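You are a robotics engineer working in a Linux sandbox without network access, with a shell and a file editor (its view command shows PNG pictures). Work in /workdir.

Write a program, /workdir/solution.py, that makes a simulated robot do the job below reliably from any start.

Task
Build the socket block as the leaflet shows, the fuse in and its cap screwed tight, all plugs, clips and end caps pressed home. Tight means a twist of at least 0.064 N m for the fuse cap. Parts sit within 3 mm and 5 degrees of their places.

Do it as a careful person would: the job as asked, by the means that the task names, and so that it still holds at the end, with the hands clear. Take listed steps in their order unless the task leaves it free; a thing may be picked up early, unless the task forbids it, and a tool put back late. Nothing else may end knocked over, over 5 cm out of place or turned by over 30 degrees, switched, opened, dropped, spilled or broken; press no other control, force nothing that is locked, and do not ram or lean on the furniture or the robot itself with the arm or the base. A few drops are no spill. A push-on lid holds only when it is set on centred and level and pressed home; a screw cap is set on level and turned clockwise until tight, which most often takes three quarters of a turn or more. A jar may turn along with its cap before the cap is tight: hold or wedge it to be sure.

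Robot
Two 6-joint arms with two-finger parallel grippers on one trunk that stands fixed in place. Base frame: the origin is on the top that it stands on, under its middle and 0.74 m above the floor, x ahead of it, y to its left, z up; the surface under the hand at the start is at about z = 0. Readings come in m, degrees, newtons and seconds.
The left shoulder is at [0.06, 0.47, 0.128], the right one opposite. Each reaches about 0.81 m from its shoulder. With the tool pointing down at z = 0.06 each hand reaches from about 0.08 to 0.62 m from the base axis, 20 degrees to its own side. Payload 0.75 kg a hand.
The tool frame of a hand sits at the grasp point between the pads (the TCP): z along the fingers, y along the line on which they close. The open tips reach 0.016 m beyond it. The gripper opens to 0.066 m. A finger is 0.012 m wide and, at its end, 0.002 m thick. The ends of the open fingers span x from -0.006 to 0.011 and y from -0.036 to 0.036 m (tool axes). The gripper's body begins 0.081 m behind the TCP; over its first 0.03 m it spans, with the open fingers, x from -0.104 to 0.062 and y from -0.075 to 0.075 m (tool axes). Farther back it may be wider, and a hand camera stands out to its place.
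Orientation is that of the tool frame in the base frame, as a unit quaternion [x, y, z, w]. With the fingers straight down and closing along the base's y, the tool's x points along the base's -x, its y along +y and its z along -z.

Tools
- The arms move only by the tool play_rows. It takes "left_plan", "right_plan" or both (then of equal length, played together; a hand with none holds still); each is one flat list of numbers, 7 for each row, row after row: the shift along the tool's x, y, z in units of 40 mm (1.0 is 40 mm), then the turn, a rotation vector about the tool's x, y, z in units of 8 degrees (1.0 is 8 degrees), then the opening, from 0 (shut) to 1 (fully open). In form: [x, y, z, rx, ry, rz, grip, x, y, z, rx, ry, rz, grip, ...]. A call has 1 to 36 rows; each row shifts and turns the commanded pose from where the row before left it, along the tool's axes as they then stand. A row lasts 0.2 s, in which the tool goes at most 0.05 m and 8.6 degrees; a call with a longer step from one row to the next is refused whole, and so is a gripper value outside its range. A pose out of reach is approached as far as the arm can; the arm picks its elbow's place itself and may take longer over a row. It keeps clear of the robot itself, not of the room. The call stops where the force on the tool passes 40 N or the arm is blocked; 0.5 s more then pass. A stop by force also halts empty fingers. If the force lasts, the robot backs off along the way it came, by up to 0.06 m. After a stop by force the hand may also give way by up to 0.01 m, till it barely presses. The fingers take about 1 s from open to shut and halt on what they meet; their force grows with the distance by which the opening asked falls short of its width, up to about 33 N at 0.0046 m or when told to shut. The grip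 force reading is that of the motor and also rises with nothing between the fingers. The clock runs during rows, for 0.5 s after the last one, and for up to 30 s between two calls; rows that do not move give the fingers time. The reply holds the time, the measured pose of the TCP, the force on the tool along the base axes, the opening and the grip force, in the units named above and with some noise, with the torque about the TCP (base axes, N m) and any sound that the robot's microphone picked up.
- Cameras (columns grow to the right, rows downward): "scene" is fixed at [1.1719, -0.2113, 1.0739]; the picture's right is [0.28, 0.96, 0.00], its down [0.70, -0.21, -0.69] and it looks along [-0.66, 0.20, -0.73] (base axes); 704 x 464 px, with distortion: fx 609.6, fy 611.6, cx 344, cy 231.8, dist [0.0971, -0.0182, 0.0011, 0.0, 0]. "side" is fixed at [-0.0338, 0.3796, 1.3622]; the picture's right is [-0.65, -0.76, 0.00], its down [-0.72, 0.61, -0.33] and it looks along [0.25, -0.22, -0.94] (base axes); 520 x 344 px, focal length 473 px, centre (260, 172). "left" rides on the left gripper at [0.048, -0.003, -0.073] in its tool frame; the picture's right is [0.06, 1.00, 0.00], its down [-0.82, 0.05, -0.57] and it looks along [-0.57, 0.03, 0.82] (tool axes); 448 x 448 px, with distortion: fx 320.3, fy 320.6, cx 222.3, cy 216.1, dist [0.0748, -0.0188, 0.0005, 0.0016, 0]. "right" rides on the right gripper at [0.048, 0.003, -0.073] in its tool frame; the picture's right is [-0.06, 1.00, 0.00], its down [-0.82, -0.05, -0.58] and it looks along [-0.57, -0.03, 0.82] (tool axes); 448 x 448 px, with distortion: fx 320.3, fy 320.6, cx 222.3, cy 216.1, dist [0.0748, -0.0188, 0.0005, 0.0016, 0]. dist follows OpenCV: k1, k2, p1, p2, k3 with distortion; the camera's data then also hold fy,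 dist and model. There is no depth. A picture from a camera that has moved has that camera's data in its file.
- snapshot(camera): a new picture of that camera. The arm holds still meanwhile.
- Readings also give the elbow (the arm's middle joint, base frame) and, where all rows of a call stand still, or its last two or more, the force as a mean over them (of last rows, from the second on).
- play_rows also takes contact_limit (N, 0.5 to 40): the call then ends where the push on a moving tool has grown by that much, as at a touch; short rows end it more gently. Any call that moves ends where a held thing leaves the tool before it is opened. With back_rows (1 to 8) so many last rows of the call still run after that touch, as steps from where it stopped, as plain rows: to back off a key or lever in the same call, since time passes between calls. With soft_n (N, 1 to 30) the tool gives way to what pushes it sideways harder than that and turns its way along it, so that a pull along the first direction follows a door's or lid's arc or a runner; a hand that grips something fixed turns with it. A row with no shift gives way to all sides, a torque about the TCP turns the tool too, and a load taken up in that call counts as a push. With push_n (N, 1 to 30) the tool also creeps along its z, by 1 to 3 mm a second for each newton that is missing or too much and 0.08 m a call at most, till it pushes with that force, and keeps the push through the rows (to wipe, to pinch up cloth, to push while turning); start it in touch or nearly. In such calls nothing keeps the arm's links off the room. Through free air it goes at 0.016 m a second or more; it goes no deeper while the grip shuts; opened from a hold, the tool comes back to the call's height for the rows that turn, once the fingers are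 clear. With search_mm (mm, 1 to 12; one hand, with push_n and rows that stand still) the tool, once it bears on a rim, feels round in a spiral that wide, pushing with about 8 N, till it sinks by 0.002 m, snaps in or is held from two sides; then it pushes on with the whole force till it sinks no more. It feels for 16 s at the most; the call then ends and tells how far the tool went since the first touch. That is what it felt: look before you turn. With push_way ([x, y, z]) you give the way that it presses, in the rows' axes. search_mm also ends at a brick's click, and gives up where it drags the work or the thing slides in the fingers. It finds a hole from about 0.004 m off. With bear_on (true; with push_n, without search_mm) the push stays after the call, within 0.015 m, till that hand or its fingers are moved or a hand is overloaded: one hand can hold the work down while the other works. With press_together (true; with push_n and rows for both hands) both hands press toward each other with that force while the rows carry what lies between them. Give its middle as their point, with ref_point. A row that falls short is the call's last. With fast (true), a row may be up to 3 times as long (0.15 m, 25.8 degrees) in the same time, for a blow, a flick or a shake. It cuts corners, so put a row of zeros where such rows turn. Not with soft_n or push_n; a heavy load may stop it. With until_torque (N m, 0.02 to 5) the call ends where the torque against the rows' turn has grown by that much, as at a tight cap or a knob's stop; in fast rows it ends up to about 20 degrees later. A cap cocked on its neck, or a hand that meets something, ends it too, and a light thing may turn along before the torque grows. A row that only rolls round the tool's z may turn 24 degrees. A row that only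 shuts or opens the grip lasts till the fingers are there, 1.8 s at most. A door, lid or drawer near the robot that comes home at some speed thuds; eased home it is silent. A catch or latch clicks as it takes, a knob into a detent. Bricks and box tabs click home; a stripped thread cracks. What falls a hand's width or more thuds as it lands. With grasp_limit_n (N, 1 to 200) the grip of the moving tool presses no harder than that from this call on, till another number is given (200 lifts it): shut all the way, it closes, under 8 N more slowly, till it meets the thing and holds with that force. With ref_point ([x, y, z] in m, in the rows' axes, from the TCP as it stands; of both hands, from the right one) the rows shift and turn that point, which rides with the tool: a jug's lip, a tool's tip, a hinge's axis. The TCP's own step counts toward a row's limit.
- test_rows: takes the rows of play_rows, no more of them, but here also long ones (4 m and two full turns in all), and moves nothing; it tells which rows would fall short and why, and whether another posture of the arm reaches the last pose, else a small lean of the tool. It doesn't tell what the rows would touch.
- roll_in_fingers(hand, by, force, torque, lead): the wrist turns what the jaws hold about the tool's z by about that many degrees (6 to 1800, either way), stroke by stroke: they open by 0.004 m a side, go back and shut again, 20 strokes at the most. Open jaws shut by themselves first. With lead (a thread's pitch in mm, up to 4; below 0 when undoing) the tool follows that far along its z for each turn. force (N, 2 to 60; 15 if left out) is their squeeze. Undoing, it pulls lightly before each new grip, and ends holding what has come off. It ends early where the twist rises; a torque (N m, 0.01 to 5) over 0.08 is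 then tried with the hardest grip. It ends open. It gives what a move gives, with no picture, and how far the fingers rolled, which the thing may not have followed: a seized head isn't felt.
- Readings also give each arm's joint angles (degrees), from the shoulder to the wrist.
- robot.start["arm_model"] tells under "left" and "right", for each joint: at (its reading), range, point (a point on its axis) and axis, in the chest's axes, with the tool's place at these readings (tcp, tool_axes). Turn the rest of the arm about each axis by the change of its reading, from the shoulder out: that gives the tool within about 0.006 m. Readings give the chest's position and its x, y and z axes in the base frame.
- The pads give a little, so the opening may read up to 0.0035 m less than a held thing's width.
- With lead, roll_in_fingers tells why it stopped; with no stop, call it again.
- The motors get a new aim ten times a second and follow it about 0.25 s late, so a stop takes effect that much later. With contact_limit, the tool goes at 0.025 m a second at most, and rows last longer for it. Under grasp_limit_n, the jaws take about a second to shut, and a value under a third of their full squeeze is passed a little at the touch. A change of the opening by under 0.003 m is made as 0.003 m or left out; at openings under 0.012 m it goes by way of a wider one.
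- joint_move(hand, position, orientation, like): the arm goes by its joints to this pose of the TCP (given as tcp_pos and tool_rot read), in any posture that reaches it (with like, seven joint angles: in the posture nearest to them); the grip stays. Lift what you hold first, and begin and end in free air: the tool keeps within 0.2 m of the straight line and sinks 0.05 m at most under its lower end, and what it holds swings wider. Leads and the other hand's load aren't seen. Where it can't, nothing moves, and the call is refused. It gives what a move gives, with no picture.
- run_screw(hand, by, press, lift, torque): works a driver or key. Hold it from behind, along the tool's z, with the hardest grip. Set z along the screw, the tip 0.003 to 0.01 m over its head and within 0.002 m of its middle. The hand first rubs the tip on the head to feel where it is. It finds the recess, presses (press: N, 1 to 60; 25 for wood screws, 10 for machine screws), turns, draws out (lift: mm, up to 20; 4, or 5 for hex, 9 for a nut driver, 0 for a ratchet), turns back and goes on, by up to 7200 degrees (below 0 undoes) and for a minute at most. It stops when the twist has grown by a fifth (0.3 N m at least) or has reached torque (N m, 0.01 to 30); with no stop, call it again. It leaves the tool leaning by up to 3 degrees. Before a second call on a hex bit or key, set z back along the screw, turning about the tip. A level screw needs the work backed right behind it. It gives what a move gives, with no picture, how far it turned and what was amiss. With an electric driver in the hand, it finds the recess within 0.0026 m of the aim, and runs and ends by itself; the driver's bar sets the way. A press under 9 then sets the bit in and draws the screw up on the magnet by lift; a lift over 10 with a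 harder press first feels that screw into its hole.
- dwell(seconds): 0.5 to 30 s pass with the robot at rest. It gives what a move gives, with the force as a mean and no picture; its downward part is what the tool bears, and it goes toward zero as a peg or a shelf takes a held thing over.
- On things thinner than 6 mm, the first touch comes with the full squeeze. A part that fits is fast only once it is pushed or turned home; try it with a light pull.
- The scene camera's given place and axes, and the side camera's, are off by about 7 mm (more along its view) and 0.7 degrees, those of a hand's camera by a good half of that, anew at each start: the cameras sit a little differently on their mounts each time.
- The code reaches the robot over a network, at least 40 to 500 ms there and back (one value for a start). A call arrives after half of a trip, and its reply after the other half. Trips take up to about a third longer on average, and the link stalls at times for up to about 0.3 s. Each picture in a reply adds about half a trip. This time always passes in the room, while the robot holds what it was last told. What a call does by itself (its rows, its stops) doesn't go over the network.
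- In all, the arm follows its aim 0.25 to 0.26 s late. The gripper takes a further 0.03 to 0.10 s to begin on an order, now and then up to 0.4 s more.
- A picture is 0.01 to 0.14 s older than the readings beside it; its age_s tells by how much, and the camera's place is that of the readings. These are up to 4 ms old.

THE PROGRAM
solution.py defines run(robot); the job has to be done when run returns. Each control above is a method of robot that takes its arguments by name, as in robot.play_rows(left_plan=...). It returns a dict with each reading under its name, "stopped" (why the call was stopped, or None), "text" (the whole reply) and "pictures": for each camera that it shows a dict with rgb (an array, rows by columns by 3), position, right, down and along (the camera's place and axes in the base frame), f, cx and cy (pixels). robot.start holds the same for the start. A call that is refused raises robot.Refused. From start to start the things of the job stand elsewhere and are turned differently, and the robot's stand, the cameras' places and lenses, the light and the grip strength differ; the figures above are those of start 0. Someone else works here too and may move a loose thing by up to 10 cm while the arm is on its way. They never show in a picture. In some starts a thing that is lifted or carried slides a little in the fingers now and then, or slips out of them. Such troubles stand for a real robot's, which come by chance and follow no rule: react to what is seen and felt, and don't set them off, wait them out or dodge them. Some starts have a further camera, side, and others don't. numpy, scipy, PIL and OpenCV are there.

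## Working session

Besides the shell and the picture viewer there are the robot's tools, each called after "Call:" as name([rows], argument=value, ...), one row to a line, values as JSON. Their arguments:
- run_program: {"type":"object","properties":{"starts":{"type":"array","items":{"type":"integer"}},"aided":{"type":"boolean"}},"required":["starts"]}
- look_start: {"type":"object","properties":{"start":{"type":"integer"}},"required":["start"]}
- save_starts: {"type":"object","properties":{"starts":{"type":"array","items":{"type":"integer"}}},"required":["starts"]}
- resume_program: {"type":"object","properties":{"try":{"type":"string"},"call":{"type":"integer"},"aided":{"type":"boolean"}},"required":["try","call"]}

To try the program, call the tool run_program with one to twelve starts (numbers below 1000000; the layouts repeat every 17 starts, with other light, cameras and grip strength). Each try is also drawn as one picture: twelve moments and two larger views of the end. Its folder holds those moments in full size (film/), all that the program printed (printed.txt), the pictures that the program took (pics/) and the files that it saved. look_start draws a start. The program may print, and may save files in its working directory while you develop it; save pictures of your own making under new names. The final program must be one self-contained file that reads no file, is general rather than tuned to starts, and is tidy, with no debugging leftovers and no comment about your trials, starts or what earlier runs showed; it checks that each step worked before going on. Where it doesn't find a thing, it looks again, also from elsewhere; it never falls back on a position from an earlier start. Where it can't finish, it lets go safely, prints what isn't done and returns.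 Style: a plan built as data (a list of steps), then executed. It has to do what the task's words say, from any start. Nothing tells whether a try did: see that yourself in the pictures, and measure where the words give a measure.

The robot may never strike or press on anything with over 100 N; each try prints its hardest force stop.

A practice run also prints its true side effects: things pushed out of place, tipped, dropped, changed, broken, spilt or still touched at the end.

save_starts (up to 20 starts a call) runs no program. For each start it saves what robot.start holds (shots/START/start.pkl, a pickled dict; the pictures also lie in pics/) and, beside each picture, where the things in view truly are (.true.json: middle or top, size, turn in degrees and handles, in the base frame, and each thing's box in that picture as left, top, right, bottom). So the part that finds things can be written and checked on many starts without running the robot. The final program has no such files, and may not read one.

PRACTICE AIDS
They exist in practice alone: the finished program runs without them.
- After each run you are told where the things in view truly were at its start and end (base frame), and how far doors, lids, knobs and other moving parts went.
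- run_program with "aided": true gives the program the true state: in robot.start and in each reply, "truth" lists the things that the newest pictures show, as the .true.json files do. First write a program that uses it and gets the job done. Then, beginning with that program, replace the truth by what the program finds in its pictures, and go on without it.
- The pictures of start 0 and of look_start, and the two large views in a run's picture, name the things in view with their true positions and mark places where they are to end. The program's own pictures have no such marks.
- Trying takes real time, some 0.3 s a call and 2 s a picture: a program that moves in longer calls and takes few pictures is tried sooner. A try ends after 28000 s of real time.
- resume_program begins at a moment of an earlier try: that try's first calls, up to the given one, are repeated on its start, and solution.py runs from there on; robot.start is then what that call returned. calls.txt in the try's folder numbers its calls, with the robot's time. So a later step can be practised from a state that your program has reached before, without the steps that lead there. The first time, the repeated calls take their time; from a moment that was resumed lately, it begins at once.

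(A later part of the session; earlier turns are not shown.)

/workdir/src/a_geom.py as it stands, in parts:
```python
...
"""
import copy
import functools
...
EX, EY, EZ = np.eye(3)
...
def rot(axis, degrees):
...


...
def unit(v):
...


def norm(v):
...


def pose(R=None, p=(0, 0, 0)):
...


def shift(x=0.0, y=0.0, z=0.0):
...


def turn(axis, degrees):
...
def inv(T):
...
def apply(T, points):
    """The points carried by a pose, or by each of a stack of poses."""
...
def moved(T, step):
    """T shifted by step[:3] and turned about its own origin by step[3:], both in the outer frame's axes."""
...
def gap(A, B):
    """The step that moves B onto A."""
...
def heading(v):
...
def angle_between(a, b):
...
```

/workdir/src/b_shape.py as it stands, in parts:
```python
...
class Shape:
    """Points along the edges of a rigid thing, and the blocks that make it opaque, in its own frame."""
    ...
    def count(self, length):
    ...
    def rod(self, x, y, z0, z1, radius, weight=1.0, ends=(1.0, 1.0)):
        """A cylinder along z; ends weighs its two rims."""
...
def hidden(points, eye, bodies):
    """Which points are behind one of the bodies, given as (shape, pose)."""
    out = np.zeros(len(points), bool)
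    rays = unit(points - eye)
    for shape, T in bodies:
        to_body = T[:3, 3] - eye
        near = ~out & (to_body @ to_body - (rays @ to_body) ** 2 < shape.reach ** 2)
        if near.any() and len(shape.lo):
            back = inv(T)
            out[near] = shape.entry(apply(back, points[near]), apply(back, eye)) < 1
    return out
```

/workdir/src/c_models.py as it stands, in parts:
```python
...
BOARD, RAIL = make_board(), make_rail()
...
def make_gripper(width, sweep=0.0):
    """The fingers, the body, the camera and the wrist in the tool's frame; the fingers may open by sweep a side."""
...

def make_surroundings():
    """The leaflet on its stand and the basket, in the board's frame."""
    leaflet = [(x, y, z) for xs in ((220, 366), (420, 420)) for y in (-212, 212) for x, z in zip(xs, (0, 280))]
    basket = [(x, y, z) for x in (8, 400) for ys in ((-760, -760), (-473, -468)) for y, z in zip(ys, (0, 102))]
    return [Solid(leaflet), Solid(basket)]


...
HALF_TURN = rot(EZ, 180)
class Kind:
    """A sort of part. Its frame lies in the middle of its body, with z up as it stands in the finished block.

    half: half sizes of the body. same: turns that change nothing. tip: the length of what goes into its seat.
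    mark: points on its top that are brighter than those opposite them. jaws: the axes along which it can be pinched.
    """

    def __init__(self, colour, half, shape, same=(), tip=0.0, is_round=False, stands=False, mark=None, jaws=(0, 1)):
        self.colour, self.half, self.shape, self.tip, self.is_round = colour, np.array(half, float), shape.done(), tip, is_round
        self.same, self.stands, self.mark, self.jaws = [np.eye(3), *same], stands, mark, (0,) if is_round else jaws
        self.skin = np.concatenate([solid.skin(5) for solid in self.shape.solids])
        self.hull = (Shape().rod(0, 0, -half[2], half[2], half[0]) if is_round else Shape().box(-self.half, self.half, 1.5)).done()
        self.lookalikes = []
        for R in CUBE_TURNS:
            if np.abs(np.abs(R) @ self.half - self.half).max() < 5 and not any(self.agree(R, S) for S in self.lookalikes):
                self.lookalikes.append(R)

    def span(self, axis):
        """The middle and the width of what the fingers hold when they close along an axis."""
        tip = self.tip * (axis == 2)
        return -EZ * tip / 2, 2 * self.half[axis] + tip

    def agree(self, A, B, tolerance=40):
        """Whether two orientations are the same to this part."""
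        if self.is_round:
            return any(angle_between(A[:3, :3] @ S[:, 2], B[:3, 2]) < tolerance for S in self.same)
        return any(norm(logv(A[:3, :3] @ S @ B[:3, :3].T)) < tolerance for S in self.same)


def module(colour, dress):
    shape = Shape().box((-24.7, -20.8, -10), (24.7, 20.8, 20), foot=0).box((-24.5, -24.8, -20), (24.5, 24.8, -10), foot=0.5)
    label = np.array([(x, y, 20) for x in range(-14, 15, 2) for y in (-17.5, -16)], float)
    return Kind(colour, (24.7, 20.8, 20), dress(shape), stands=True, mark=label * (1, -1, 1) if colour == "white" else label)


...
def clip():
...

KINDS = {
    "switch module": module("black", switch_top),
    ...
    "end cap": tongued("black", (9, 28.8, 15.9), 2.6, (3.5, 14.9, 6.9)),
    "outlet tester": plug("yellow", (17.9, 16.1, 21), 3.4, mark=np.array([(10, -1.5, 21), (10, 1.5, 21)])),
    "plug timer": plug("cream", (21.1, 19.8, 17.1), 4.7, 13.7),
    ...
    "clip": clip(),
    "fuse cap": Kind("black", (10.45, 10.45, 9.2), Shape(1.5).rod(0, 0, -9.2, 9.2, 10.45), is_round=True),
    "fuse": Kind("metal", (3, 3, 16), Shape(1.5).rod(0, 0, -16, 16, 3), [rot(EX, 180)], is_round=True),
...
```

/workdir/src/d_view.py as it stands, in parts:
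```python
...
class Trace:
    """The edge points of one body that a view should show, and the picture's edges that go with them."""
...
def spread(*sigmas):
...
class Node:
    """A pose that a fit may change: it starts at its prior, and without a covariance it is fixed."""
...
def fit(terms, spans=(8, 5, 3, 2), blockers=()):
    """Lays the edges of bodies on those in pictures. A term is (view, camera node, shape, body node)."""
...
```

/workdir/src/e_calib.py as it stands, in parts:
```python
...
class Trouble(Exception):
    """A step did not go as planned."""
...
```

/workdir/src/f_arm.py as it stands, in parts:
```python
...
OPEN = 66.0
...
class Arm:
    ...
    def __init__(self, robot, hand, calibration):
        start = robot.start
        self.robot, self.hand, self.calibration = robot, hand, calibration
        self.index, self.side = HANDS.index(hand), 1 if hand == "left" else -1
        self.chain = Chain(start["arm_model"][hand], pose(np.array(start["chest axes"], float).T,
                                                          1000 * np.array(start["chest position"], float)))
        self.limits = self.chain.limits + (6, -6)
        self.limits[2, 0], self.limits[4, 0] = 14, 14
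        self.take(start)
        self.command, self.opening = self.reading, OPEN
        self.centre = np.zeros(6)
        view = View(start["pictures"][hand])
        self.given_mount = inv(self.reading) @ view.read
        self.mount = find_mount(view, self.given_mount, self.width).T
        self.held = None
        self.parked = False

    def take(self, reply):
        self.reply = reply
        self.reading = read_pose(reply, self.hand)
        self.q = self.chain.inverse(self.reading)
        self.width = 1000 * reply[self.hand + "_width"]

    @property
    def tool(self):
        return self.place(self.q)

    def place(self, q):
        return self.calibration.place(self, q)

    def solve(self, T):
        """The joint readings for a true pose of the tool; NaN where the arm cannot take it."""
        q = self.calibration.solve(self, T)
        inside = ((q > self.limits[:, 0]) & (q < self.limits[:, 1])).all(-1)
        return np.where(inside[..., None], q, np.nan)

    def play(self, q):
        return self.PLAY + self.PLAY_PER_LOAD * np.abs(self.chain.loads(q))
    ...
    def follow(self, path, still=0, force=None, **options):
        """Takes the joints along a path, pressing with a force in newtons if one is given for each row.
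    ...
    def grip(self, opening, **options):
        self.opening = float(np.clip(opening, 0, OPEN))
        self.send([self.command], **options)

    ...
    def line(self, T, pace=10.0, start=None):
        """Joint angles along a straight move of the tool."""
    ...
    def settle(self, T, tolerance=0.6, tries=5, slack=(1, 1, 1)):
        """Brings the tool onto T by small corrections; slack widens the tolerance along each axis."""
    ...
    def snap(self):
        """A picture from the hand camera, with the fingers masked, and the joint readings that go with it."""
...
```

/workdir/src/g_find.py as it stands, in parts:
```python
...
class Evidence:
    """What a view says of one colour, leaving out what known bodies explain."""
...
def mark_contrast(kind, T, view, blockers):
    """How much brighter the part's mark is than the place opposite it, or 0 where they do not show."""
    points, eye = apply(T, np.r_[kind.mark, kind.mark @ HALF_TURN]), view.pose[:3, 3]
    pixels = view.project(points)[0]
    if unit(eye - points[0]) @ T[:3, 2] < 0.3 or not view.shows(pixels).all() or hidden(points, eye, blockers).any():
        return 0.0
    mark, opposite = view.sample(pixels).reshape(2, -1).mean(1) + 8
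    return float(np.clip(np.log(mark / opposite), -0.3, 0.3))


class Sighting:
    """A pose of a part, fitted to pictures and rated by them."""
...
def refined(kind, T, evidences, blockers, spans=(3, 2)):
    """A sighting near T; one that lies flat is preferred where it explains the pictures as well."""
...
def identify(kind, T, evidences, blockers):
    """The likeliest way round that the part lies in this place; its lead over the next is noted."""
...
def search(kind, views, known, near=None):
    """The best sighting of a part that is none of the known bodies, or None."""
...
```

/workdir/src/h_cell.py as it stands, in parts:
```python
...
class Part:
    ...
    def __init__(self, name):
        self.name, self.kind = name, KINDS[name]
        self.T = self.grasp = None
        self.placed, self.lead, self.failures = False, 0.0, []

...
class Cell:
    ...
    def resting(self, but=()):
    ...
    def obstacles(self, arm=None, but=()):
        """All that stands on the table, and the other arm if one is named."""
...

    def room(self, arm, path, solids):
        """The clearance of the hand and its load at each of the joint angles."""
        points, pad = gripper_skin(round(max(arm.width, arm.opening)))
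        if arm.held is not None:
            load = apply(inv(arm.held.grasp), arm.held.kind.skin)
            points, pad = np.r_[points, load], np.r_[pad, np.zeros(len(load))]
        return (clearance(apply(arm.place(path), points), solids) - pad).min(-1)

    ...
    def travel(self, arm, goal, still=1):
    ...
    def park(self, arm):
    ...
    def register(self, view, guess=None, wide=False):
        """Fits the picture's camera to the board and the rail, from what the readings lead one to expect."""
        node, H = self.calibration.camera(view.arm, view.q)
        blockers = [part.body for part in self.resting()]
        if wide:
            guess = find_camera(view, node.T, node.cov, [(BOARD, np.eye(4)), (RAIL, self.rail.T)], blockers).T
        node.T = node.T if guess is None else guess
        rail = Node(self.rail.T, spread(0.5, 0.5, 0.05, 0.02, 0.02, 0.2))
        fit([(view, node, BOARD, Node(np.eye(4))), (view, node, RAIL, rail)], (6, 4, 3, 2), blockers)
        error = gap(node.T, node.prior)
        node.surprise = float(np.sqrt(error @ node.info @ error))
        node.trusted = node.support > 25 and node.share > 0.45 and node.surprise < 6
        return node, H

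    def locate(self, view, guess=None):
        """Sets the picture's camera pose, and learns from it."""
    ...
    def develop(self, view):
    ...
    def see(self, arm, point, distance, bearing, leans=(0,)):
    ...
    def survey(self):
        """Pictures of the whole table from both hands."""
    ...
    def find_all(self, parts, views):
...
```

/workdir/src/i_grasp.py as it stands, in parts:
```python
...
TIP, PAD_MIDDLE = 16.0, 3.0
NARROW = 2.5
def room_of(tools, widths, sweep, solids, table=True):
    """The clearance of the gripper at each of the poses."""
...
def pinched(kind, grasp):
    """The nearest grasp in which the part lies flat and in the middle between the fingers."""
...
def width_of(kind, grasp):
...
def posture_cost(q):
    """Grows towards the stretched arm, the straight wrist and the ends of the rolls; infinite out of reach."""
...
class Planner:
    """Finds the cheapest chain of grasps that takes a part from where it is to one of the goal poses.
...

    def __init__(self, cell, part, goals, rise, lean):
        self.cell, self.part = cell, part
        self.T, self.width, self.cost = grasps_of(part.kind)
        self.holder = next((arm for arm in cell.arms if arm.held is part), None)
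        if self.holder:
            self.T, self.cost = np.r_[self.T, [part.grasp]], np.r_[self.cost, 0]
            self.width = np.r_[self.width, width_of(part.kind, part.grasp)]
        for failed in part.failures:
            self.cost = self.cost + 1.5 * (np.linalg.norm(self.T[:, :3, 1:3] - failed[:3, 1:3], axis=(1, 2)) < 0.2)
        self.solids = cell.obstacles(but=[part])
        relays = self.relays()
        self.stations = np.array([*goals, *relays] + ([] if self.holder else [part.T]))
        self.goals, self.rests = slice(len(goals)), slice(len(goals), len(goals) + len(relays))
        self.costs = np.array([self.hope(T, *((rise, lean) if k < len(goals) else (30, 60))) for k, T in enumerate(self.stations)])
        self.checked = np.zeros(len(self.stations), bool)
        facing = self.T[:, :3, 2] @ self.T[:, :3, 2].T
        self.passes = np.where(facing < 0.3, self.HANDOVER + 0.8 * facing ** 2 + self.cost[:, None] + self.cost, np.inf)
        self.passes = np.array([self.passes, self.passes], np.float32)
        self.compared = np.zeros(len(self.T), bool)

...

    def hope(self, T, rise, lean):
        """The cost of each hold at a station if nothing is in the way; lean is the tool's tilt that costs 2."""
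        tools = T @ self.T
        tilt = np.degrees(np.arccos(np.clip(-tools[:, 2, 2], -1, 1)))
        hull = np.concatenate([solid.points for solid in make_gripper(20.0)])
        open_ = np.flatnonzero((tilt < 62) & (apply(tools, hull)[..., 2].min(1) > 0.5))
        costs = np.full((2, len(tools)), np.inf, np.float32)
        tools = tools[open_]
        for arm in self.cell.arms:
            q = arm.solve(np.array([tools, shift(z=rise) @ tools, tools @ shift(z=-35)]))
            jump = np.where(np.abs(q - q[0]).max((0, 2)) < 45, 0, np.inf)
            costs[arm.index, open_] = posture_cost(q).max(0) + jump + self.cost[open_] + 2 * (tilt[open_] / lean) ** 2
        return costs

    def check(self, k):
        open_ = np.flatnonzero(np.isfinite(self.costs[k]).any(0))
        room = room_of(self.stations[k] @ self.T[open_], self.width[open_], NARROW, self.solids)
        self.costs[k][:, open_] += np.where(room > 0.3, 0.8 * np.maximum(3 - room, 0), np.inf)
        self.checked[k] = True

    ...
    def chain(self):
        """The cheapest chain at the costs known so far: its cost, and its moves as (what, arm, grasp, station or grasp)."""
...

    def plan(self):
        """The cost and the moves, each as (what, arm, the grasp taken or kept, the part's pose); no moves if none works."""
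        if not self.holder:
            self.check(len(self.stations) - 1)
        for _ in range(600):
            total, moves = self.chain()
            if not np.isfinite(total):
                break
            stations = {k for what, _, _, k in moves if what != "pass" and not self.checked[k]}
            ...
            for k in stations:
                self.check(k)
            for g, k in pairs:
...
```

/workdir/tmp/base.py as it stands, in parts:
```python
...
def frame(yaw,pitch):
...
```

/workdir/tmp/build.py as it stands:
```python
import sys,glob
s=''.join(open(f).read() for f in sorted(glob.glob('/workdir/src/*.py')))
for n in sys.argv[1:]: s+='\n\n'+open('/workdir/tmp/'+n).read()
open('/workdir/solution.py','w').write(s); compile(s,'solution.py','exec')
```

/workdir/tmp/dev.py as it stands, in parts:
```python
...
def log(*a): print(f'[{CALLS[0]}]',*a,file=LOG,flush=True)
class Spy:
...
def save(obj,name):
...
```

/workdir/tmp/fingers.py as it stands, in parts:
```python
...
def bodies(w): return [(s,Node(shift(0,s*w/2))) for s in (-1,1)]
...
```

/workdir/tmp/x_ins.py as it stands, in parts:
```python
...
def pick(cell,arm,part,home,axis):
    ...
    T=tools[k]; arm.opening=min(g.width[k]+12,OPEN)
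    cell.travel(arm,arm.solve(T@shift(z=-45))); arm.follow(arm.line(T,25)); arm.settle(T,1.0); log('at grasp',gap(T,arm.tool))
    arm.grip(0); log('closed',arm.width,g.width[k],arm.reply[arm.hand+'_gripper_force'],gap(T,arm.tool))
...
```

View /workdir/tmp/a.png

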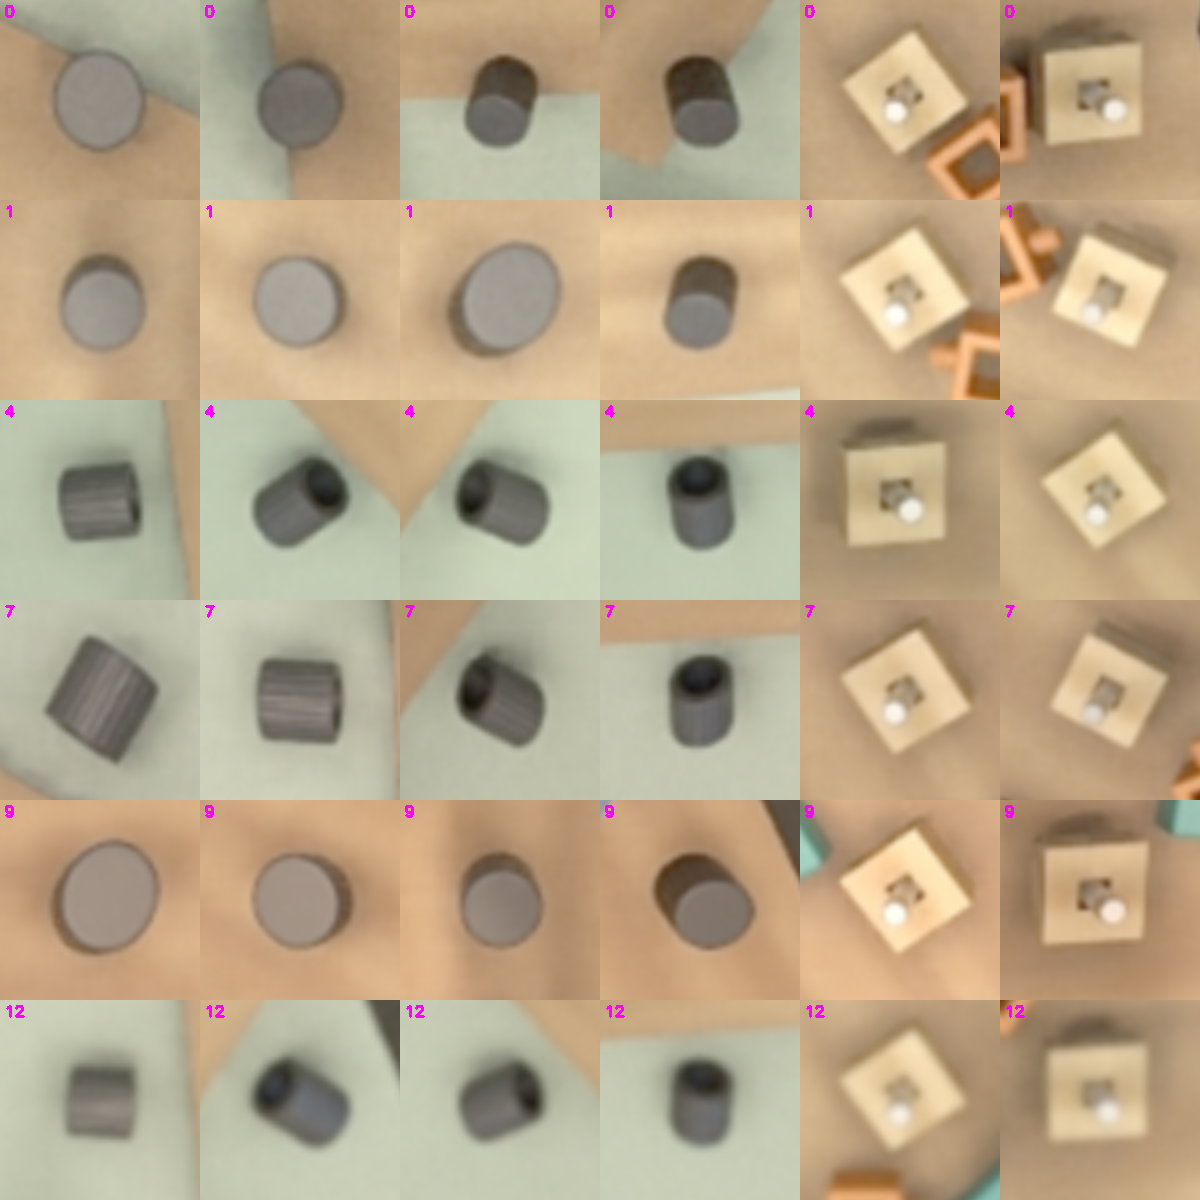

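```bash
cd /workdir && export OMP_NUM_THREADS=1 OPENBLAS_NUM_THREADS=1 && python3 - <<'E'
def sub(p,*pairs):
    s=open(p).read()
    for a,b in pairs:
        assert s.count(a)==1,(p,a,s.count(a)); s=s.replace(a,b)
    open(p,'w').write(s)
open('tmp/ed.py','w').write('''def sub(p,*pairs):
    p='/workdir/'+p; s=open(p).read()
    for a,b in pairs:
        assert s.count(a)==1,(p,a,s.count(a)); s=s.replace(a,b)
    open(p,'w').write(s)
def between(p,a,b,new):
    p='/workdir/'+p; s=open(p).read(); assert s.count(a)==1,(p,a,s.count(a)); i=s.index(a); j=s.index(b,i+1) if b else len(s)
    open(p,'w').write(s[:i]+new+s[j:])
''')
sub('src/c_models.py',
 ("mark: points on its top that are brighter than those opposite them.","mark: bright and dark points on its top or bottom."),
 ('''mark=label * (1, -1, 1) if colour == "white" else label)''','''mark=lopsided(label * (1, -1, 1) if colour == "white" else label))'''),
 ("def module(colour, dress):",'''def lopsided(points):
    """The mark of a part that is brighter at these points than opposite them."""
    return np.array([points, points @ HALF_TURN])


def module(colour, dress):'''),
 ("mark=np.array([(10, -1.5, 21), (10, 1.5, 21)]))","mark=lopsided(np.array([(10, -1.5, 21), (10, 1.5, 21)])))"),
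 ('''Kind("black", (10.45, 10.45, 9.2), Shape(1.5).rod(0, 0, -9.2, 9.2, 10.45), is_round=True),''','fuse_cap(),'),
 ("KINDS = {",'''def fuse_cap():
    shape = Shape(1.5).rod(0, 0, -9.2, 9.2, 10.45).circle(0, 0, -9.2, 7.4, -EZ)
    mouth = np.array([[rot(EZ, a) @ (radius, 0, -9.2) for a in range(0, 360, 45)] for radius in (9, 3)])
    return Kind("black", (10.45, 10.45, 9.2), shape, is_round=True, mark=mouth)


KINDS = {'''),
 ("def make_surroundings():",'''class Hand:
    """A gripper as a body that hides what lies behind it."""
    reach = 260.0

    def __init__(self, width):
        self.solids = make_gripper(round(width))

    def entry(self, points, eye):
        best = np.full(len(points), np.inf)
        for solid in self.solids:
            slope = (points - eye) @ solid.planes[:, :3].T
            t = -(solid.planes @ np.r_[eye, 1]) / np.where(np.abs(slope) < 1e-9, 1e-9, slope)
            near, far = np.where(slope < 0, t, 0).max(1), np.where(slope < 0, np.inf, t).min(1)
            best = np.where(near < far, np.minimum(best, near), best)
        return best


def make_surroundings():'''))
sub('src/b_shape.py',("if near.any() and len(shape.lo):","if near.any() and shape.solids:"))
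sub('src/g_find.py',
 ('''"""How much brighter the part's mark is than the place opposite it, or 0 where they do not show."""''','''"""How much brighter the bright points of the part's mark are than the dark ones, or 0 where they do not show."""'''),
 ("np.r_[kind.mark, kind.mark @ HALF_TURN]","kind.mark.reshape(-1, 3)"),
 ("    if unit(eye - points[0]) @ T[:3, 2] < 0.3 or","    facing = unit(eye - points[0]) @ T[:3, 2] * np.sign(kind.mark[0, 0, 2])\n    if facing < 0.3 or"))
sub('src/f_arm.py',
 ("        self.take(start)\n","        self.sounds = \"\"\n        self.take(start)\n"),
 ("        self.reply = reply\n","        self.reply = reply\n        self.sounds += str(reply.get(\"heard\") or \"\")\n"),
 ('''    def place(self, q):
''','''    @property
    def load(self):
        """The pose of the part in the hand."""
        return self.tool @ inv(self.held.grasp)

    def place(self, q):
'''),
 ('''        self.opening = float(np.clip(opening, 0, OPEN))
''','''        self.opening = float(np.clip(opening, 12.5, OPEN)) if opening else 0.0
'''))
sub('src/h_cell.py',
 ('''    def room(self, arm, path, solids):''','''    def bodies(self, arm, but=()):
        """What may hide things from this arm's camera, as (shape, pose)."""
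        other = self.other(arm)
        held = [(a.held.kind.shape, a.load) for a in self.arms if a.held is not None and a.held not in but]
        return [part.body for part in self.resting(but)] + held + ([] if other.parked else [(Hand(other.width), other.tool)])

    def room(self, arm, path, solids):'''),
 ("blockers = [part.body for part in self.resting()]\n","blockers = [part.body for part in self.resting()] if wide else self.bodies(view.arm)\n"),
 ("self.placed, self.lead, self.failures = False, 0.0, []","self.placed, self.sure, self.failures = False, False, []"))
sub('src/i_grasp.py',
 ("def __init__(self, cell, part, goals, rise, lean):\n        self.cell, self.part = cell, part","def __init__(self, cell, part, goals, lean, later=None):\n        self.cell, self.part, self.later = cell, part, later"),
 ("self.hope(T, *((rise, lean) if k < len(goals) else (30, 60)))","self.hope(T, lean if k < len(goals) else 60)"),
 ("def hope(self, T, rise, lean):","def hope(self, T, lean):"),
 ("shift(z=rise) @ tools","shift(z=self.part.kind.tip + 25) @ tools"),
 ('''        self.costs[k][:, open_] += np.where''','''        if self.later is not None and k < self.goals.stop:
            room = np.minimum(room, room_of(self.later @ self.T[open_], self.width[open_], NARROW, self.solids))
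        self.costs[k][:, open_] += np.where'''),
 ('''    def plan(self):''','''    def direct(self):
        """The cost, the arm and the grasp of the best single hold from where the part rests to the first goal."""
        for k in (0, len(self.stations) - 1):
            self.check(k)
        costs = self.costs[0] + self.costs[-1]
        a, g = np.unravel_index(costs.argmin(), costs.shape)
        return costs[a, g], self.cell.arms[a], self.T[g]

    def plan(self):'''))
E
cat > src/j_hands.py <<'E'


# ---------------------------------------------------------------- handling parts

SNUG = spread(0.8, 0.8, 0.5, 0.7, 0.7, 1.2)
HELD, SLID = spread(0.6, 0.2, 0.6, 0.3, 1.2, 0.3), spread(4, 0.2, 4, 0.3, 8, 0.3)


class Hands(Cell):
    """Finds, takes, passes and leaves parts."""

    def watcher(self, point):
        return self.arms[int(point[1] < self.calibration.base[1, 3])]

    def circle(self, point, distance, asides):
        """Yields a growing list of pictures of a place, taken from these sides."""
        arm = self.watcher(point)
        self.park(self.other(arm))
        bearing = heading(apply(self.calibration.base, arm.chain.shoulder) - point)
        views = []
        for aside in asides:
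            try:
                views.append(self.see(arm, point, distance, bearing + aside))
            except Trouble:
                continue
            yield views

    def evidence(self, part, views):
        """What the pictures say of a part, and what may hide it."""
        known = self.bodies(views[0].arm, [part])
        return [Evidence(view, part.kind.colour, known) for view in views], [*known, (BOARD, np.eye(4)), (RAIL, self.rail.T)]

    def confirm(self, part):
        """Looks closely at where a loose part should be; returns whether it is there."""
        found = None
        for views in self.circle(part.T[:3, 3], 190, (-50, 50, 150, -130)):
            if len(views) > 1:
                evidences, blockers = self.evidence(part, views)
                found = identify(part.kind, part.T, evidences, blockers)
                if found.quality < 1.9:
                    other = search(part.kind, views, self.bodies(views[0].arm, [part]))
                    found = other if other and other.quality > found.quality + 0.1 else found
                log("confirm", part.name, gap(found.T, part.T), found)
                if part.sure and not part.kind.agree(found.T, part.T) and found.lead < 10:
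                    found = refined(part.kind, min((found.T @ pose(R) for R in part.kind.lookalikes), key=lambda T: norm(gap(T, part.T)[3:])), evidences, blockers)
                    found.lead = 10
                if found.quality < 1.2 or found.quality > 1.9 and (found.lead > 10 or part.sure):
                    break
        shots("confirm", views, [(part.kind.shape, found.T)])
        if found is None or found.quality < 1.45:
            return False
        part.sure = found.lead > 10 or part.sure and part.kind.agree(found.T, part.T)
        part.T = found.T
        return True

    def observe(self, part):
        """Brings the pose of a loose part up to date, and searches for it if it is gone."""
        if part.T is not None and self.confirm(part):
            return
        part.T, part.sure = None, False
        if part.last is not None:
            *_, views = self.circle(part.last * (1, 1, 0), 330, (-70, 70, 180))
            found = search(part.kind, views, [p.body for p in self.resting()])
            log("wide look", part.name, found)
            part.T = found.T if found and found.quality > 1.3 else None
            if part.T is not None and self.confirm(part):
                return
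        self.find_loose()
        if part.T is None or not self.confirm(part):
            raise Trouble(f"the {part.name} is nowhere to be seen")

    def find_loose(self):
        loose = [part for part in self.parts if not part.placed]
        for part in loose:
            part.T, part.sure = None, False
        self.find_all(loose, self.survey())

    def check_hold(self, arm):
        """Raises if the part has left the fingers."""
        part = arm.held
        if arm.width < 0.5 * width_of(part.kind, part.grasp) and arm.width < 2 * part.kind.half.min() - 3.5:
            part.last, part.sure, arm.held = arm.load[:3, 3], False, None
            raise Trouble(f"the {part.name} slipped out of the {arm.hand} hand")

    def carry(self, arm, T):
        """Takes the part in the hand to a pose through free air."""
        self.travel(arm, arm.solve(T @ arm.held.grasp))
        self.check_hold(arm)

    def inspect(self, arm, view):
        """Fits the grasp to a picture from the hand's own camera."""
        part = arm.held
        self.check_hold(arm)
        camera, P = Node(arm.mount), inv(part.grasp)
        nodes = [Node(P, HELD)] + [Node(moved(P, np.array([x, 0, z, 0, pitch, 0])), SLID, P)
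                                   for x, z, pitch in ((0, 0, 0), (4, 0, 0), (-4, 0, 0), (0, 5, 0), (0, -4, 0), (0, 0, 12), (0, 0, -12))]
        for node in nodes:
            fit([(view, camera, part.kind.shape, node)], (3, 2) if node is nodes[0] else (10, 7, 4, 2))
        best = max(nodes, key=lambda n: n.support - 0.4 * n.expected)
        slid = best.support - 0.4 * best.expected > nodes[0].support - 0.25 * nodes[0].expected + 4
        part.grasp = inv((best if slid else nodes[0]).T)
        log("inspect", part.name, gap(inv(part.grasp), P), f"share {nodes[0].share:.2f} of {nodes[0].expected:.0f}, best {best.share:.2f} of {best.expected:.0f}", gap(best.T, P), "SLID" * bool(slid), f"width {arm.width:.1f}")
        shots("inspect", [view], [(part.kind.shape, view.pose @ inv(arm.mount) @ inv(part.grasp))])
        return slid

    def glance(self, arm):
        return self.develop(self.locate(arm.snap()))

    def sweep_for(self, arm, part, T, width):
        """How far beyond the part's sides the fingers had best open at this pose of the tool."""
        solids = self.obstacles(arm, [part])
        for sweep in (7.0, 5.5, 4.0, 3.2):
            if room_of(T[None], np.array([width]), sweep, solids, False)[0] > 0.45 * sweep:
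                return min(sweep, (OPEN - width) / 2)
        return NARROW

    def close_on(self, arm, part, P, grasp, sweep):
        """Slips the open fingers over a part at pose P and shuts them; returns the grasp."""
        T, width = P @ grasp, width_of(part.kind, grasp)
        body = apply(inv(grasp), part.kind.skin)
        mouth = T @ shift(z=min(body[np.abs(body[:, 0] - PAD_MIDDLE) < 12, 2].min() - TIP - 3, -6))
        arm.follow(arm.line(mouth, 20))
        arm.settle(mouth, min(0.3 * sweep, 1.0), slack=1 + 2 * np.abs(T[:3, 2]))
        arm.follow(arm.line(T, 8))
        arm.settle(T, 1.0, 3)
        error = gap(T, arm.tool)
        log("at grasp", part.name, error, "sweep", sweep, f"width {arm.width:.1f}")
        if norm(error[:3]) < 3.5:
            arm.grip(0, grasp_limit_n=12 if part.name == "fuse" else 200)
            log("closed", f"{arm.width:.1f} of {width:.1f}", gap(T, arm.tool))
            if -3.5 < arm.width - width < 1.5:
                return pinched(part.kind, inv(P) @ arm.tool)
            arm.grip(width + 2 * sweep)
        part.failures.append(grasp)
        self.withdraw(arm)
        raise Trouble(f"the {arm.hand} hand did not get the {part.name}")

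    def withdraw(self, arm, distance=45):
        arm.follow(arm.line(arm.tool @ shift(z=-distance), 12))

    def take(self, arm, part, grasp):
        """Shuts the fingers on a resting part."""
        self.park(self.other(arm))
        T, width = part.T @ grasp, width_of(part.kind, grasp)
        sweep = self.sweep_for(arm, part, T, width)
        arm.opening = max(width + 2 * sweep, 12.5)
        self.travel(arm, next(q for q in (arm.solve(T @ shift(z=-back)) for back in (55, 45, 35, 0)) if not np.isnan(q).any()), 2)
        view = self.glance(arm)
        found = Sighting(part.kind, part.T, *self.evidence(part, [view]), cov=SNUG)
        log("before grasp", part.name, gap(found.T, part.T), found, view.node)
        shots("before", [view], [(part.kind.shape, found.T)])
        if found.quality < 1.0 and found.node.expected > 12:
            raise Trouble(f"the {part.name} is no longer where it was")
        part.grasp = self.close_on(arm, part, found.T, grasp, sweep)
        part.last, part.T, arm.held = part.T[:3, 3], None, part

    def pick(self, arm, part, grasp):
        self.take(arm, part, grasp)
        for rise in (max(25, 75 - apply(arm.load, part.kind.skin)[:, 2].min()), part.kind.tip + 22):
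            if not np.isnan(arm.solve(shift(z=rise) @ arm.tool)).any():
                break
        arm.follow(arm.line(shift(z=rise) @ arm.tool, 10), 1)
        self.inspect(arm, self.glance(arm))

    def release(self, arm):
        """Opens the fingers and draws them off the part."""
        part = arm.held
        part.T = arm.load
        arm.grip(arm.width + 1 + 2 * self.sweep_for(arm, part, arm.tool, width_of(part.kind, part.grasp)))
        arm.held = None
        self.withdraw(arm)

    def lower(self, arm, T, height=12):
        """Sets the part in the hand down at a pose."""
        self.carry(arm, shift(z=height + 18) @ T)
        self.inspect(arm, self.glance(arm))
        T = T @ arm.held.grasp
        arm.follow(arm.line(shift(z=2.5) @ T, 12))
        arm.settle(shift(z=2.5) @ T, 0.6, slack=(1, 1, 2.5))
        for force in (0, 2, 4):
            if force == 0 or gap(arm.tool, T)[2] > 0.5:
                arm.follow(arm.line(shift(z=-0.5) @ T), force=[-force * EZ] * 9)
        log("lowered", arm.held.name, gap(arm.tool, T))

    def put(self, arm, T):
        part = arm.held
        self.park(self.other(arm))
        self.lower(arm, T)
        self.release(arm)
        flat = resting(part.kind, part.T)
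        part.T = part.T if flat is None else flat

    def meet(self, holder, place, T):
        """Brings the held part to a place in the air, and the other tool to the pose T in the part's frame."""
        other = self.other(holder)
        self.park(other)
        self.carry(holder, place)
        self.inspect(holder, self.glance(holder))
        self.travel(other, other.solve(holder.load @ T), 2)
        return self.glance(other)

    def hand_over(self, giver, grasp, place):
        taker, part = self.other(giver), giver.held
        width = width_of(part.kind, grasp)
        taker.opening = min(width + 2 * (NARROW + 2), OPEN)
        view = self.meet(giver, place, grasp @ shift(z=-60))
        expected = giver.load
        tries = [Node(shift(*offset) @ expected, spread(2, 2, 2, 1.2, 1.2, 1.2), expected) for offset in (np.zeros(3), *3 * view.pose[:3, :2].T, *-3 * view.pose[:3, :2].T)]
        for node in tries:
            fit([(view, Node(view.pose), part.kind.shape, node)], (6, 4, 3, 2), [(Hand(giver.width), giver.tool)])
        seen = max(tries, key=lambda n: n.support - 0.4 * n.expected - norm(gap(n.T, expected)[:3]))
        log("hand over", part.name, gap(seen.T, expected), f"share {seen.share:.2f} of {seen.expected:.0f}", view.node, [round(n.share, 2) for n in tries])
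        shots("pass", [view], [(part.kind.shape, seen.T)])
        grasp = self.close_on(taker, part, seen.T if seen.share > 0.45 else expected, grasp, NARROW + 2)
        giver.grip(giver.width + 1 + 2 * (NARROW + 1))
        part.grasp, giver.held, taker.held = grasp, None, part
        self.withdraw(giver, 55)
        self.park(giver)
        self.inspect(taker, self.glance(taker))

    def fetch(self, part, goals, lean, later=None):
        """Gets the part into a hand in which it can go to one of the goals; returns that arm and that goal."""
        for _ in range(9):
            holder = next((arm for arm in self.arms if arm.held is part), None)
            if holder is None:
                self.observe(part)
            cost, moves = Planner(self, part, goals, lean, later).plan()
            log("plan", part.name, f"{cost:.1f}", [(what, arm.hand, round(angle_between((T @ G)[:3, 2], -EZ))) for what, arm, G, T in moves])
            if not moves:
                raise Trouble(f"no way to take the {part.name} to its place")
            what, arm, grasp, T = moves[0]
            if what == "fit":
                self.park(self.other(arm))
                return arm, T
            if what == "pick":
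                self.pick(arm, part, grasp)
            elif what == "put":
                self.put(arm, T)
            else:
                self.hand_over(arm, grasp, T)
        raise Trouble(f"the {part.name} does not come to lie right in a hand")
E
cat > src/k_job.py <<'E'


# ---------------------------------------------------------------- the job

Step = collections.namedtuple("Step", "action part carrier place")


def seat(x, y, z, yaw):
    return shift(x, y, z) @ turn(EZ, yaw)


MODULES = ("switch module", "white outlet", "grey outlet", "red outlet", "charger module", "data module")
# A place is the part's final pose in the frame of what carries it.
PLAN = [
    Step("press", "end cap", "rail", seat(0, 160, 33.9, 90)),
    *(Step("slide", name, "rail", seat(0, 126 - 49.85 * k, 38, -90)) for k, name in enumerate(MODULES)),
    Step("press", "end cap", "rail", seat(0, -160, 33.9, 90)),
    Step("drop", "fuse", "switch module", seat(10.2, 0, 14, 0)),
    Step("screw", "fuse cap", "switch module", seat(10.2, 0, 30, 0)),
    Step("press", "clip", "rail", seat(47, 75, 27.9, 90)),
    Step("press", "clip", "rail", seat(47, -75, 27.9, 90)),
    Step("press", "outlet tester", "white outlet", seat(0, 0, 41, 90)),
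    Step("press", "plug timer", "grey outlet", seat(0, 0, 37.1, 90)),
    Step("press", "phone charger", "red outlet", seat(0, 0, 38.8, 90)),
    Step("press", "purple stick", "charger module", seat(-12, 0, 40, 90)),
    Step("press", "pink stick", "charger module", seat(12, 0, 36.8, 90)),
    Step("press", "teal stick", "data module", seat(-12, 0, 38.6, 90)),
    Step("press", "white stick", "data module", seat(12, 0, 42.7, 90)),
]
ENTRY = seat(0, -184, 38, -90)
SEATED = spread(1.0, 2.0, 0.3, 0.3, 0.3, 1.2)
MISSES = np.stack(np.meshgrid(np.arange(-4, 4.1, 0.2), np.arange(-4, 4.1, 0.2), indexing="ij"), -1)


def alike(kind, T):
    """The poses that are the same as T to this kind of part."""
    return [T @ turn(EZ, spin) @ pose(S) for S in kind.same for spin in (range(0, 360, 30) if kind.is_round else (0,))]


class Job(Hands):
    """The steps of the leaflet."""

    def named(self, name):
        return next((part for part in self.parts if part.name == name), None)

    def home(self, step):
        return (self.rail.T if step.carrier == "rail" else self.named(step.carrier).T) @ step.place

    def choose(self, step, lean):
        """Of the loose parts of the step's kind, the one that is easiest to bring."""
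        parts = [part for part in self.parts if part.name == step.part and not part.placed]
        goals = alike(parts[0].kind, self.home(step))
        if len(parts) == 1:
            return parts[0]
        return min(parts, key=lambda p: 1e3 if p.T is None else Planner(self, p, goals, lean).plan()[0])

    def measure(self, part, cov=SEATED, asides=(-50, 50)):
        """Fits a part that sits in the block to close pictures."""
        *_, views = self.circle(part.T[:3, 3], 190, asides)
        found = Sighting(part.kind, part.T, *self.evidence(part, views), (8, 5, 3, 2), cov)
        log("measure", part.name, gap(found.T, part.T), found, "at", found.T[:3, 3], heading(found.T[:3, 0]))
        shots("measure", views, [(part.kind.shape, found.T)])
        if found.quality > 1.2:
            part.T = found.T
        return found.quality > 1.2

    def enter(self, arm, T, depth):
        """Feels for the opening over the tool's pose T, into which the part's tip goes by depth."""
        chance = np.exp(-0.5 * (MISSES ** 2).sum(-1) / 0.9 ** 2)
        for _ in range(14):
            best = np.unravel_index(cv2.GaussianBlur(chance, (0, 0), 3).argmax(), chance.shape)
            aim = shift(*MISSES[best], depth) @ T
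            arm.settle(shift(z=2.5) @ aim, 0.45, slack=(1, 1, 3))
            hover = gap(arm.tool, aim)
            for force in (0, 2.5, 5):
                arm.follow(arm.line(shift(z=-1.5) @ aim, 20), force=[-force * EZ] * 9)
                error = gap(arm.tool, T)
                log("  feel", force, MISSES[best], "hover", hover[:3], "now", error - np.r_[0, 0, depth, 0, 0, 0], arm.reply[arm.hand + "_ft_force"])
            arm.follow([arm.solve(shift(z=-1.5) @ arm.tool)], force=[-6 * EZ])
            self.check_hold(arm)
            error = gap(arm.tool, T)
            log("  feel 6", error - np.r_[0, 0, depth, 0, 0, 0], arm.reply[arm.hand + "_ft_force"], arm.sounds)
            if error[2] < depth - 1.8:
                return True
            chance *= 1 - 0.85 * np.exp(-0.5 * ((MISSES - error[:2]) ** 2).sum(-1) / 0.7 ** 2)
            arm.follow(arm.line(shift(z=3.5) @ arm.tool), force=[EZ] * 9)
        return False

    def push(self, arm, forces):
        """Presses down harder and harder until something snaps home, then eases off."""
        for force in forces:
            if "snap" in arm.sounds or arm.follow([arm.solve(shift(z=-1.5) @ arm.tool)], 1, [-force * EZ]):
                break
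            log("  push", force, arm.tool[:3, 3], arm.reply[arm.hand + "_ft_force"], arm.sounds)
        arm.follow([arm.q], force=[0 * EZ])
        return "snap" in arm.sounds

    def press(self, step):
        part = self.choose(step, 25)
        if step.carrier != "rail":
            self.measure(self.named(step.carrier))
        home = self.home(step)
        arm, goal = self.fetch(part, alike(part.kind, home), 25)
        depth = part.kind.tip
        self.carry(arm, shift(z=depth + 22) @ goal)
        self.inspect(arm, self.glance(arm))
        T = goal @ part.grasp
        arm.follow(arm.line(shift(z=depth + 3) @ T, 10))
        arm.sounds = ""
        if not self.enter(arm, T, depth):
            raise Trouble(f"the {part.name} finds no way into its place")
        snapped = self.push(arm, (9, 12, 15, 18, 21, 24, 26))
        log("pressed", part.name, snapped, gap(arm.load, goal))
        self.release(arm)
        part.placed = True
        self.measure(part, spread(2, 2, 2, 3, 3, 3))
        log("RESULT", part.name, snapped, gap(part.T, goal))

    def shove(self, arm, home):
        """Slides the module in the hand along the rail, as far towards its home as the arm goes."""
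        part = arm.held

        def at(y, x=0.0):
            return self.rail.T @ seat(x, y, 37.5, -90) @ part.grasp

        def advance(y, x=0.0, down=3.0, ahead=1.0):
            path = arm.line(at(y, x), 7)
            arm.follow(path, 1, [ahead * np.sign(y - along()) * EY - down * EZ] * len(path))
            self.check_hold(arm)
            log("  slide to", round(y, 1), x, gap(arm.tool, at(y)), arm.reply[arm.hand + "_ft_force"])

        def along():
            return (inv(self.rail.T) @ arm.load)[1, 3]

        end = (inv(self.rail.T) @ home)[1, 3]
        stops = np.linspace(along(), end + 2, 60)
        costs = posture_cost(arm.solve(np.array([at(y) for y in stops])))
        reach = stops[np.cumsum(costs > max(2.0, costs[0] + 0.5)) == 0][-1]
        for x in (0, 0, 1, -1, 1.8, -1.8, 0.5, -0.5, 2.6, -2.6, None):
            if along() > -170:
                break
            if x is None:
                raise Trouble(f"the {part.name} does not go under the rail's lips")
            advance(-180, x, 1.0, 0.5)
            advance(-164, x)
        for ahead in (1, 2, 3, 4):
            advance(reach, ahead=ahead)
            if along() > reach - (1.5 if reach > end else 5):
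                break
        arm.follow([arm.q], force=[0 * EZ])
        self.release(arm)

    def slide(self, step):
        part, home = self.named(step.part), self.home(step)
        if not part.placed:
            arm, _ = self.fetch(part, [self.rail.T @ ENTRY], 25, home)
            self.lower(arm, self.rail.T @ ENTRY)
            self.shove(arm, home)
            part.placed = True
        for _ in range(3):
            self.measure(part)
            if gap(home, part.T)[1] < 1.2:
                log("RESULT", part.name, gap(part.T, home))
                return
            cost, arm, grasp = Planner(self, part, [home], 25).direct()
            log("direct", cost, arm.hand)
            if not np.isfinite(cost):
                raise Trouble(f"no hand can slide the {part.name} on")
            self.take(arm, part, grasp)
            self.shove(arm, home)
E
sed -i 's/^import copy/import collections\nimport copy/' src/a_geom.py
python3 - <<'E'
exec(open('/workdir/tmp/ed.py').read())
sub('src/h_cell.py',("self.T = self.grasp = None","self.T = self.grasp = self.last = None"))
s=open('/workdir/tmp/dev.py').read()
s+='''
N=[0]
def shots(name,views,bodies=()):
    for view in views:
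        im=cv2.resize(np.uint8(255*(np.clip(view.image,0,255)/255)**0.7)[:,:,::-1],None,fx=1.5,fy=1.5)
        for sh,T in bodies:
            for p in Trace(view,view.pose,sh,T).pixels: cv2.circle(im,tuple(int(x) for x in np.round(((p+0.5)*1.5-0.5)*4)),4,(0,255,0),-1,cv2.LINE_AA,2)
        cv2.imwrite(f'v{CALLS[0]:04d}_{N[0]%10}_{name}.jpg',im); N[0]+=1
Sighting.__repr__=lambda s:f'<fill {s.fill:.2f} edges {s.edges:.2f}/{s.node.expected:.0f} q {s.quality:.2f} lead {getattr(s,"lead",0):.0f}>'
Node.__repr__=lambda s:f'<cam {s.share:.2f}/{s.expected:.0f} {"ok" if getattr(s,"trusted",0) else "UNTRUSTED"} {getattr(s,"surprise",0):.1f}>'
def guarded(f):
    def run(robot):
        import traceback
        try: f(Spy(robot))
        except BaseException: log(traceback.format_exc()); raise
        finally: pickle.dump(TRACE,open('trace.pkl','wb')); log('end; robot time',TRACE[-1]['t'] if TRACE else 0,'cpu',round(time.process_time()))
    return run
'''
open('/workdir/tmp/dev.py','w').write(s)
E
cat > tmp/x_a.py <<'E'
@guarded
def run(robot):
    job=load('/workdir/runs/012_start3/surveyed.pkl',robot); job.__class__=Job
    for p in job.parts: p.sure=False; p.failures=[]; p.last=None; p.placed=False
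    for a in job.arms: a.sounds=''
    for k,step in enumerate(PLAN[:3]):
        log('=== step',k,step.part); getattr(job,step.action)(step); save(job,f's{k}')
E
python3 tmp/build.py dev.py x_a.py
```

```text
(no output)
```

Call:
resume_program(try="012_start3", call=47)

```text
start 3: the program crashed; ended at 359 s after 151 calls; force stops 4, the hardest at 44 N; side effects: none; picture: runs/016_start3/film.png
truly, at the start (base frame, m): switch module middle [0.481, 0.005, 0.033], turned -112.0 degrees; white outlet module middle [0.495, 0.414, 0.03], turned 59.0 degrees; grey outlet module middle [0.482, -0.085, 0.03], turned -118.0 degrees; red outlet module middle [0.47, 0.075, 0.03], turned -90.0 degrees; charger module middle [0.429, -0.178, 0.03], turned 83.0 degrees; data module middle [0.501, 0.161, 0.03], turned -91.0 degrees; end cap middle [0.215, 0.316, 0.021], turned 180.0 degrees; end cap middle [0.348, 0.26, 0.019], turned 62.0 degrees; fuse cap middle [0.481, -0.282, 0.02], turned -4.0 degrees; cord clip middle [0.261, -0.401, 0.011], turned -91.0 degrees; cord clip middle [0.392, -0.297, 0.019], turned 131.0 degrees; outlet tester middle [0.255, 0.39, 0.044], turned 0.0 degrees; plug timer middle [0.335, 0.338, 0.033], turned 87.0 degrees; phone charger middle [0.33, 0.468, 0.019], turned -179.0 degrees; memory stick middle [0.24, -0.265, 0.042], turned 0.0 degrees; card reader middle [0.295, -0.265, 0.039], turned 0.0 degrees
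truly, at the end (base frame, m): switch module middle [0.314, 0.163, 0.041], turned -90.0 degrees; white outlet module middle [0.496, 0.415, 0.03], turned 59.0 degrees; grey outlet module middle [0.482, -0.085, 0.03], turned -118.0 degrees; red outlet module middle [0.47, 0.075, 0.03], turned -90.0 degrees; charger module middle [0.429, -0.178, 0.03], turned 83.0 degrees; data module middle [0.501, 0.161, 0.03], turned -91.0 degrees; fuse middle [0.375, -0.34, 0.028], turned -90.0 degrees; end cap middle [0.215, 0.316, 0.021], turned 180.0 degrees; end cap middle [0.313, 0.197, 0.035], turned 90.0 degrees; fuse cap middle [0.481, -0.282, 0.02], turned -4.0 degrees; cord clip middle [0.261, -0.4, 0.011], turned -90.0 degrees; cord clip middle [0.392, -0.297, 0.019], turned 133.0 degrees; outlet tester middle [0.255, 0.391, 0.044], turned 0.0 degrees; plug timer middle [0.335, 0.339, 0.033], turned 87.0 degrees; phone charger middle [0.33, 0.469, 0.019], turned -179.0 degrees; memory stick middle [0.24, -0.265, 0.042], turned 0.0 degrees
Traceback (most recent call last):
  File "solution.py", line 2202, in run
    try: f(Spy(robot))
         ~^^^^^^^^^^^^
  File "solution.py", line 2214, in run
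    log('=== step',k,step.part); getattr(job,step.action)(step); save(job,f's{k}')
                                 ~~~~~~~~~~~~~~~~~~~~~~~~^^^^^^
  File "solution.py", line 2135, in slide
    arm, _ = self.fetch(part, [self.rail.T @ ENTRY], 25, home)
             ~~~~~~~~~~^^^^^^^^^^^^^^^^^^^^^^^^^^^^^^^^^^^^^^^
  File "solution.py", line 1974, in fetch
    self.pick(arm, part, grasp)
    ~~~~~~~~~^^^^^^^^^^^^^^^^^^
  File "solution.py", line 1896, in pick
    self.take(arm, part, grasp)
    ~~~~~~~~~^^^^^^^^^^^^^^^^^^
  File "solution.py", line 1892, in take
    part.grasp = self.close_on(arm, part, found.T, grasp, sweep)
                 ~~~~~~~~~~~~~^^^^^^^^^^^^^^^^^^^^^^^^^^^^^^^^^^
  File "solution.py", line 1874, in close_on
    raise Trouble(f"the {arm.hand} hand did not get the {part.name}")
<run_path>.Trouble: the left hand did not get the white outlet
```

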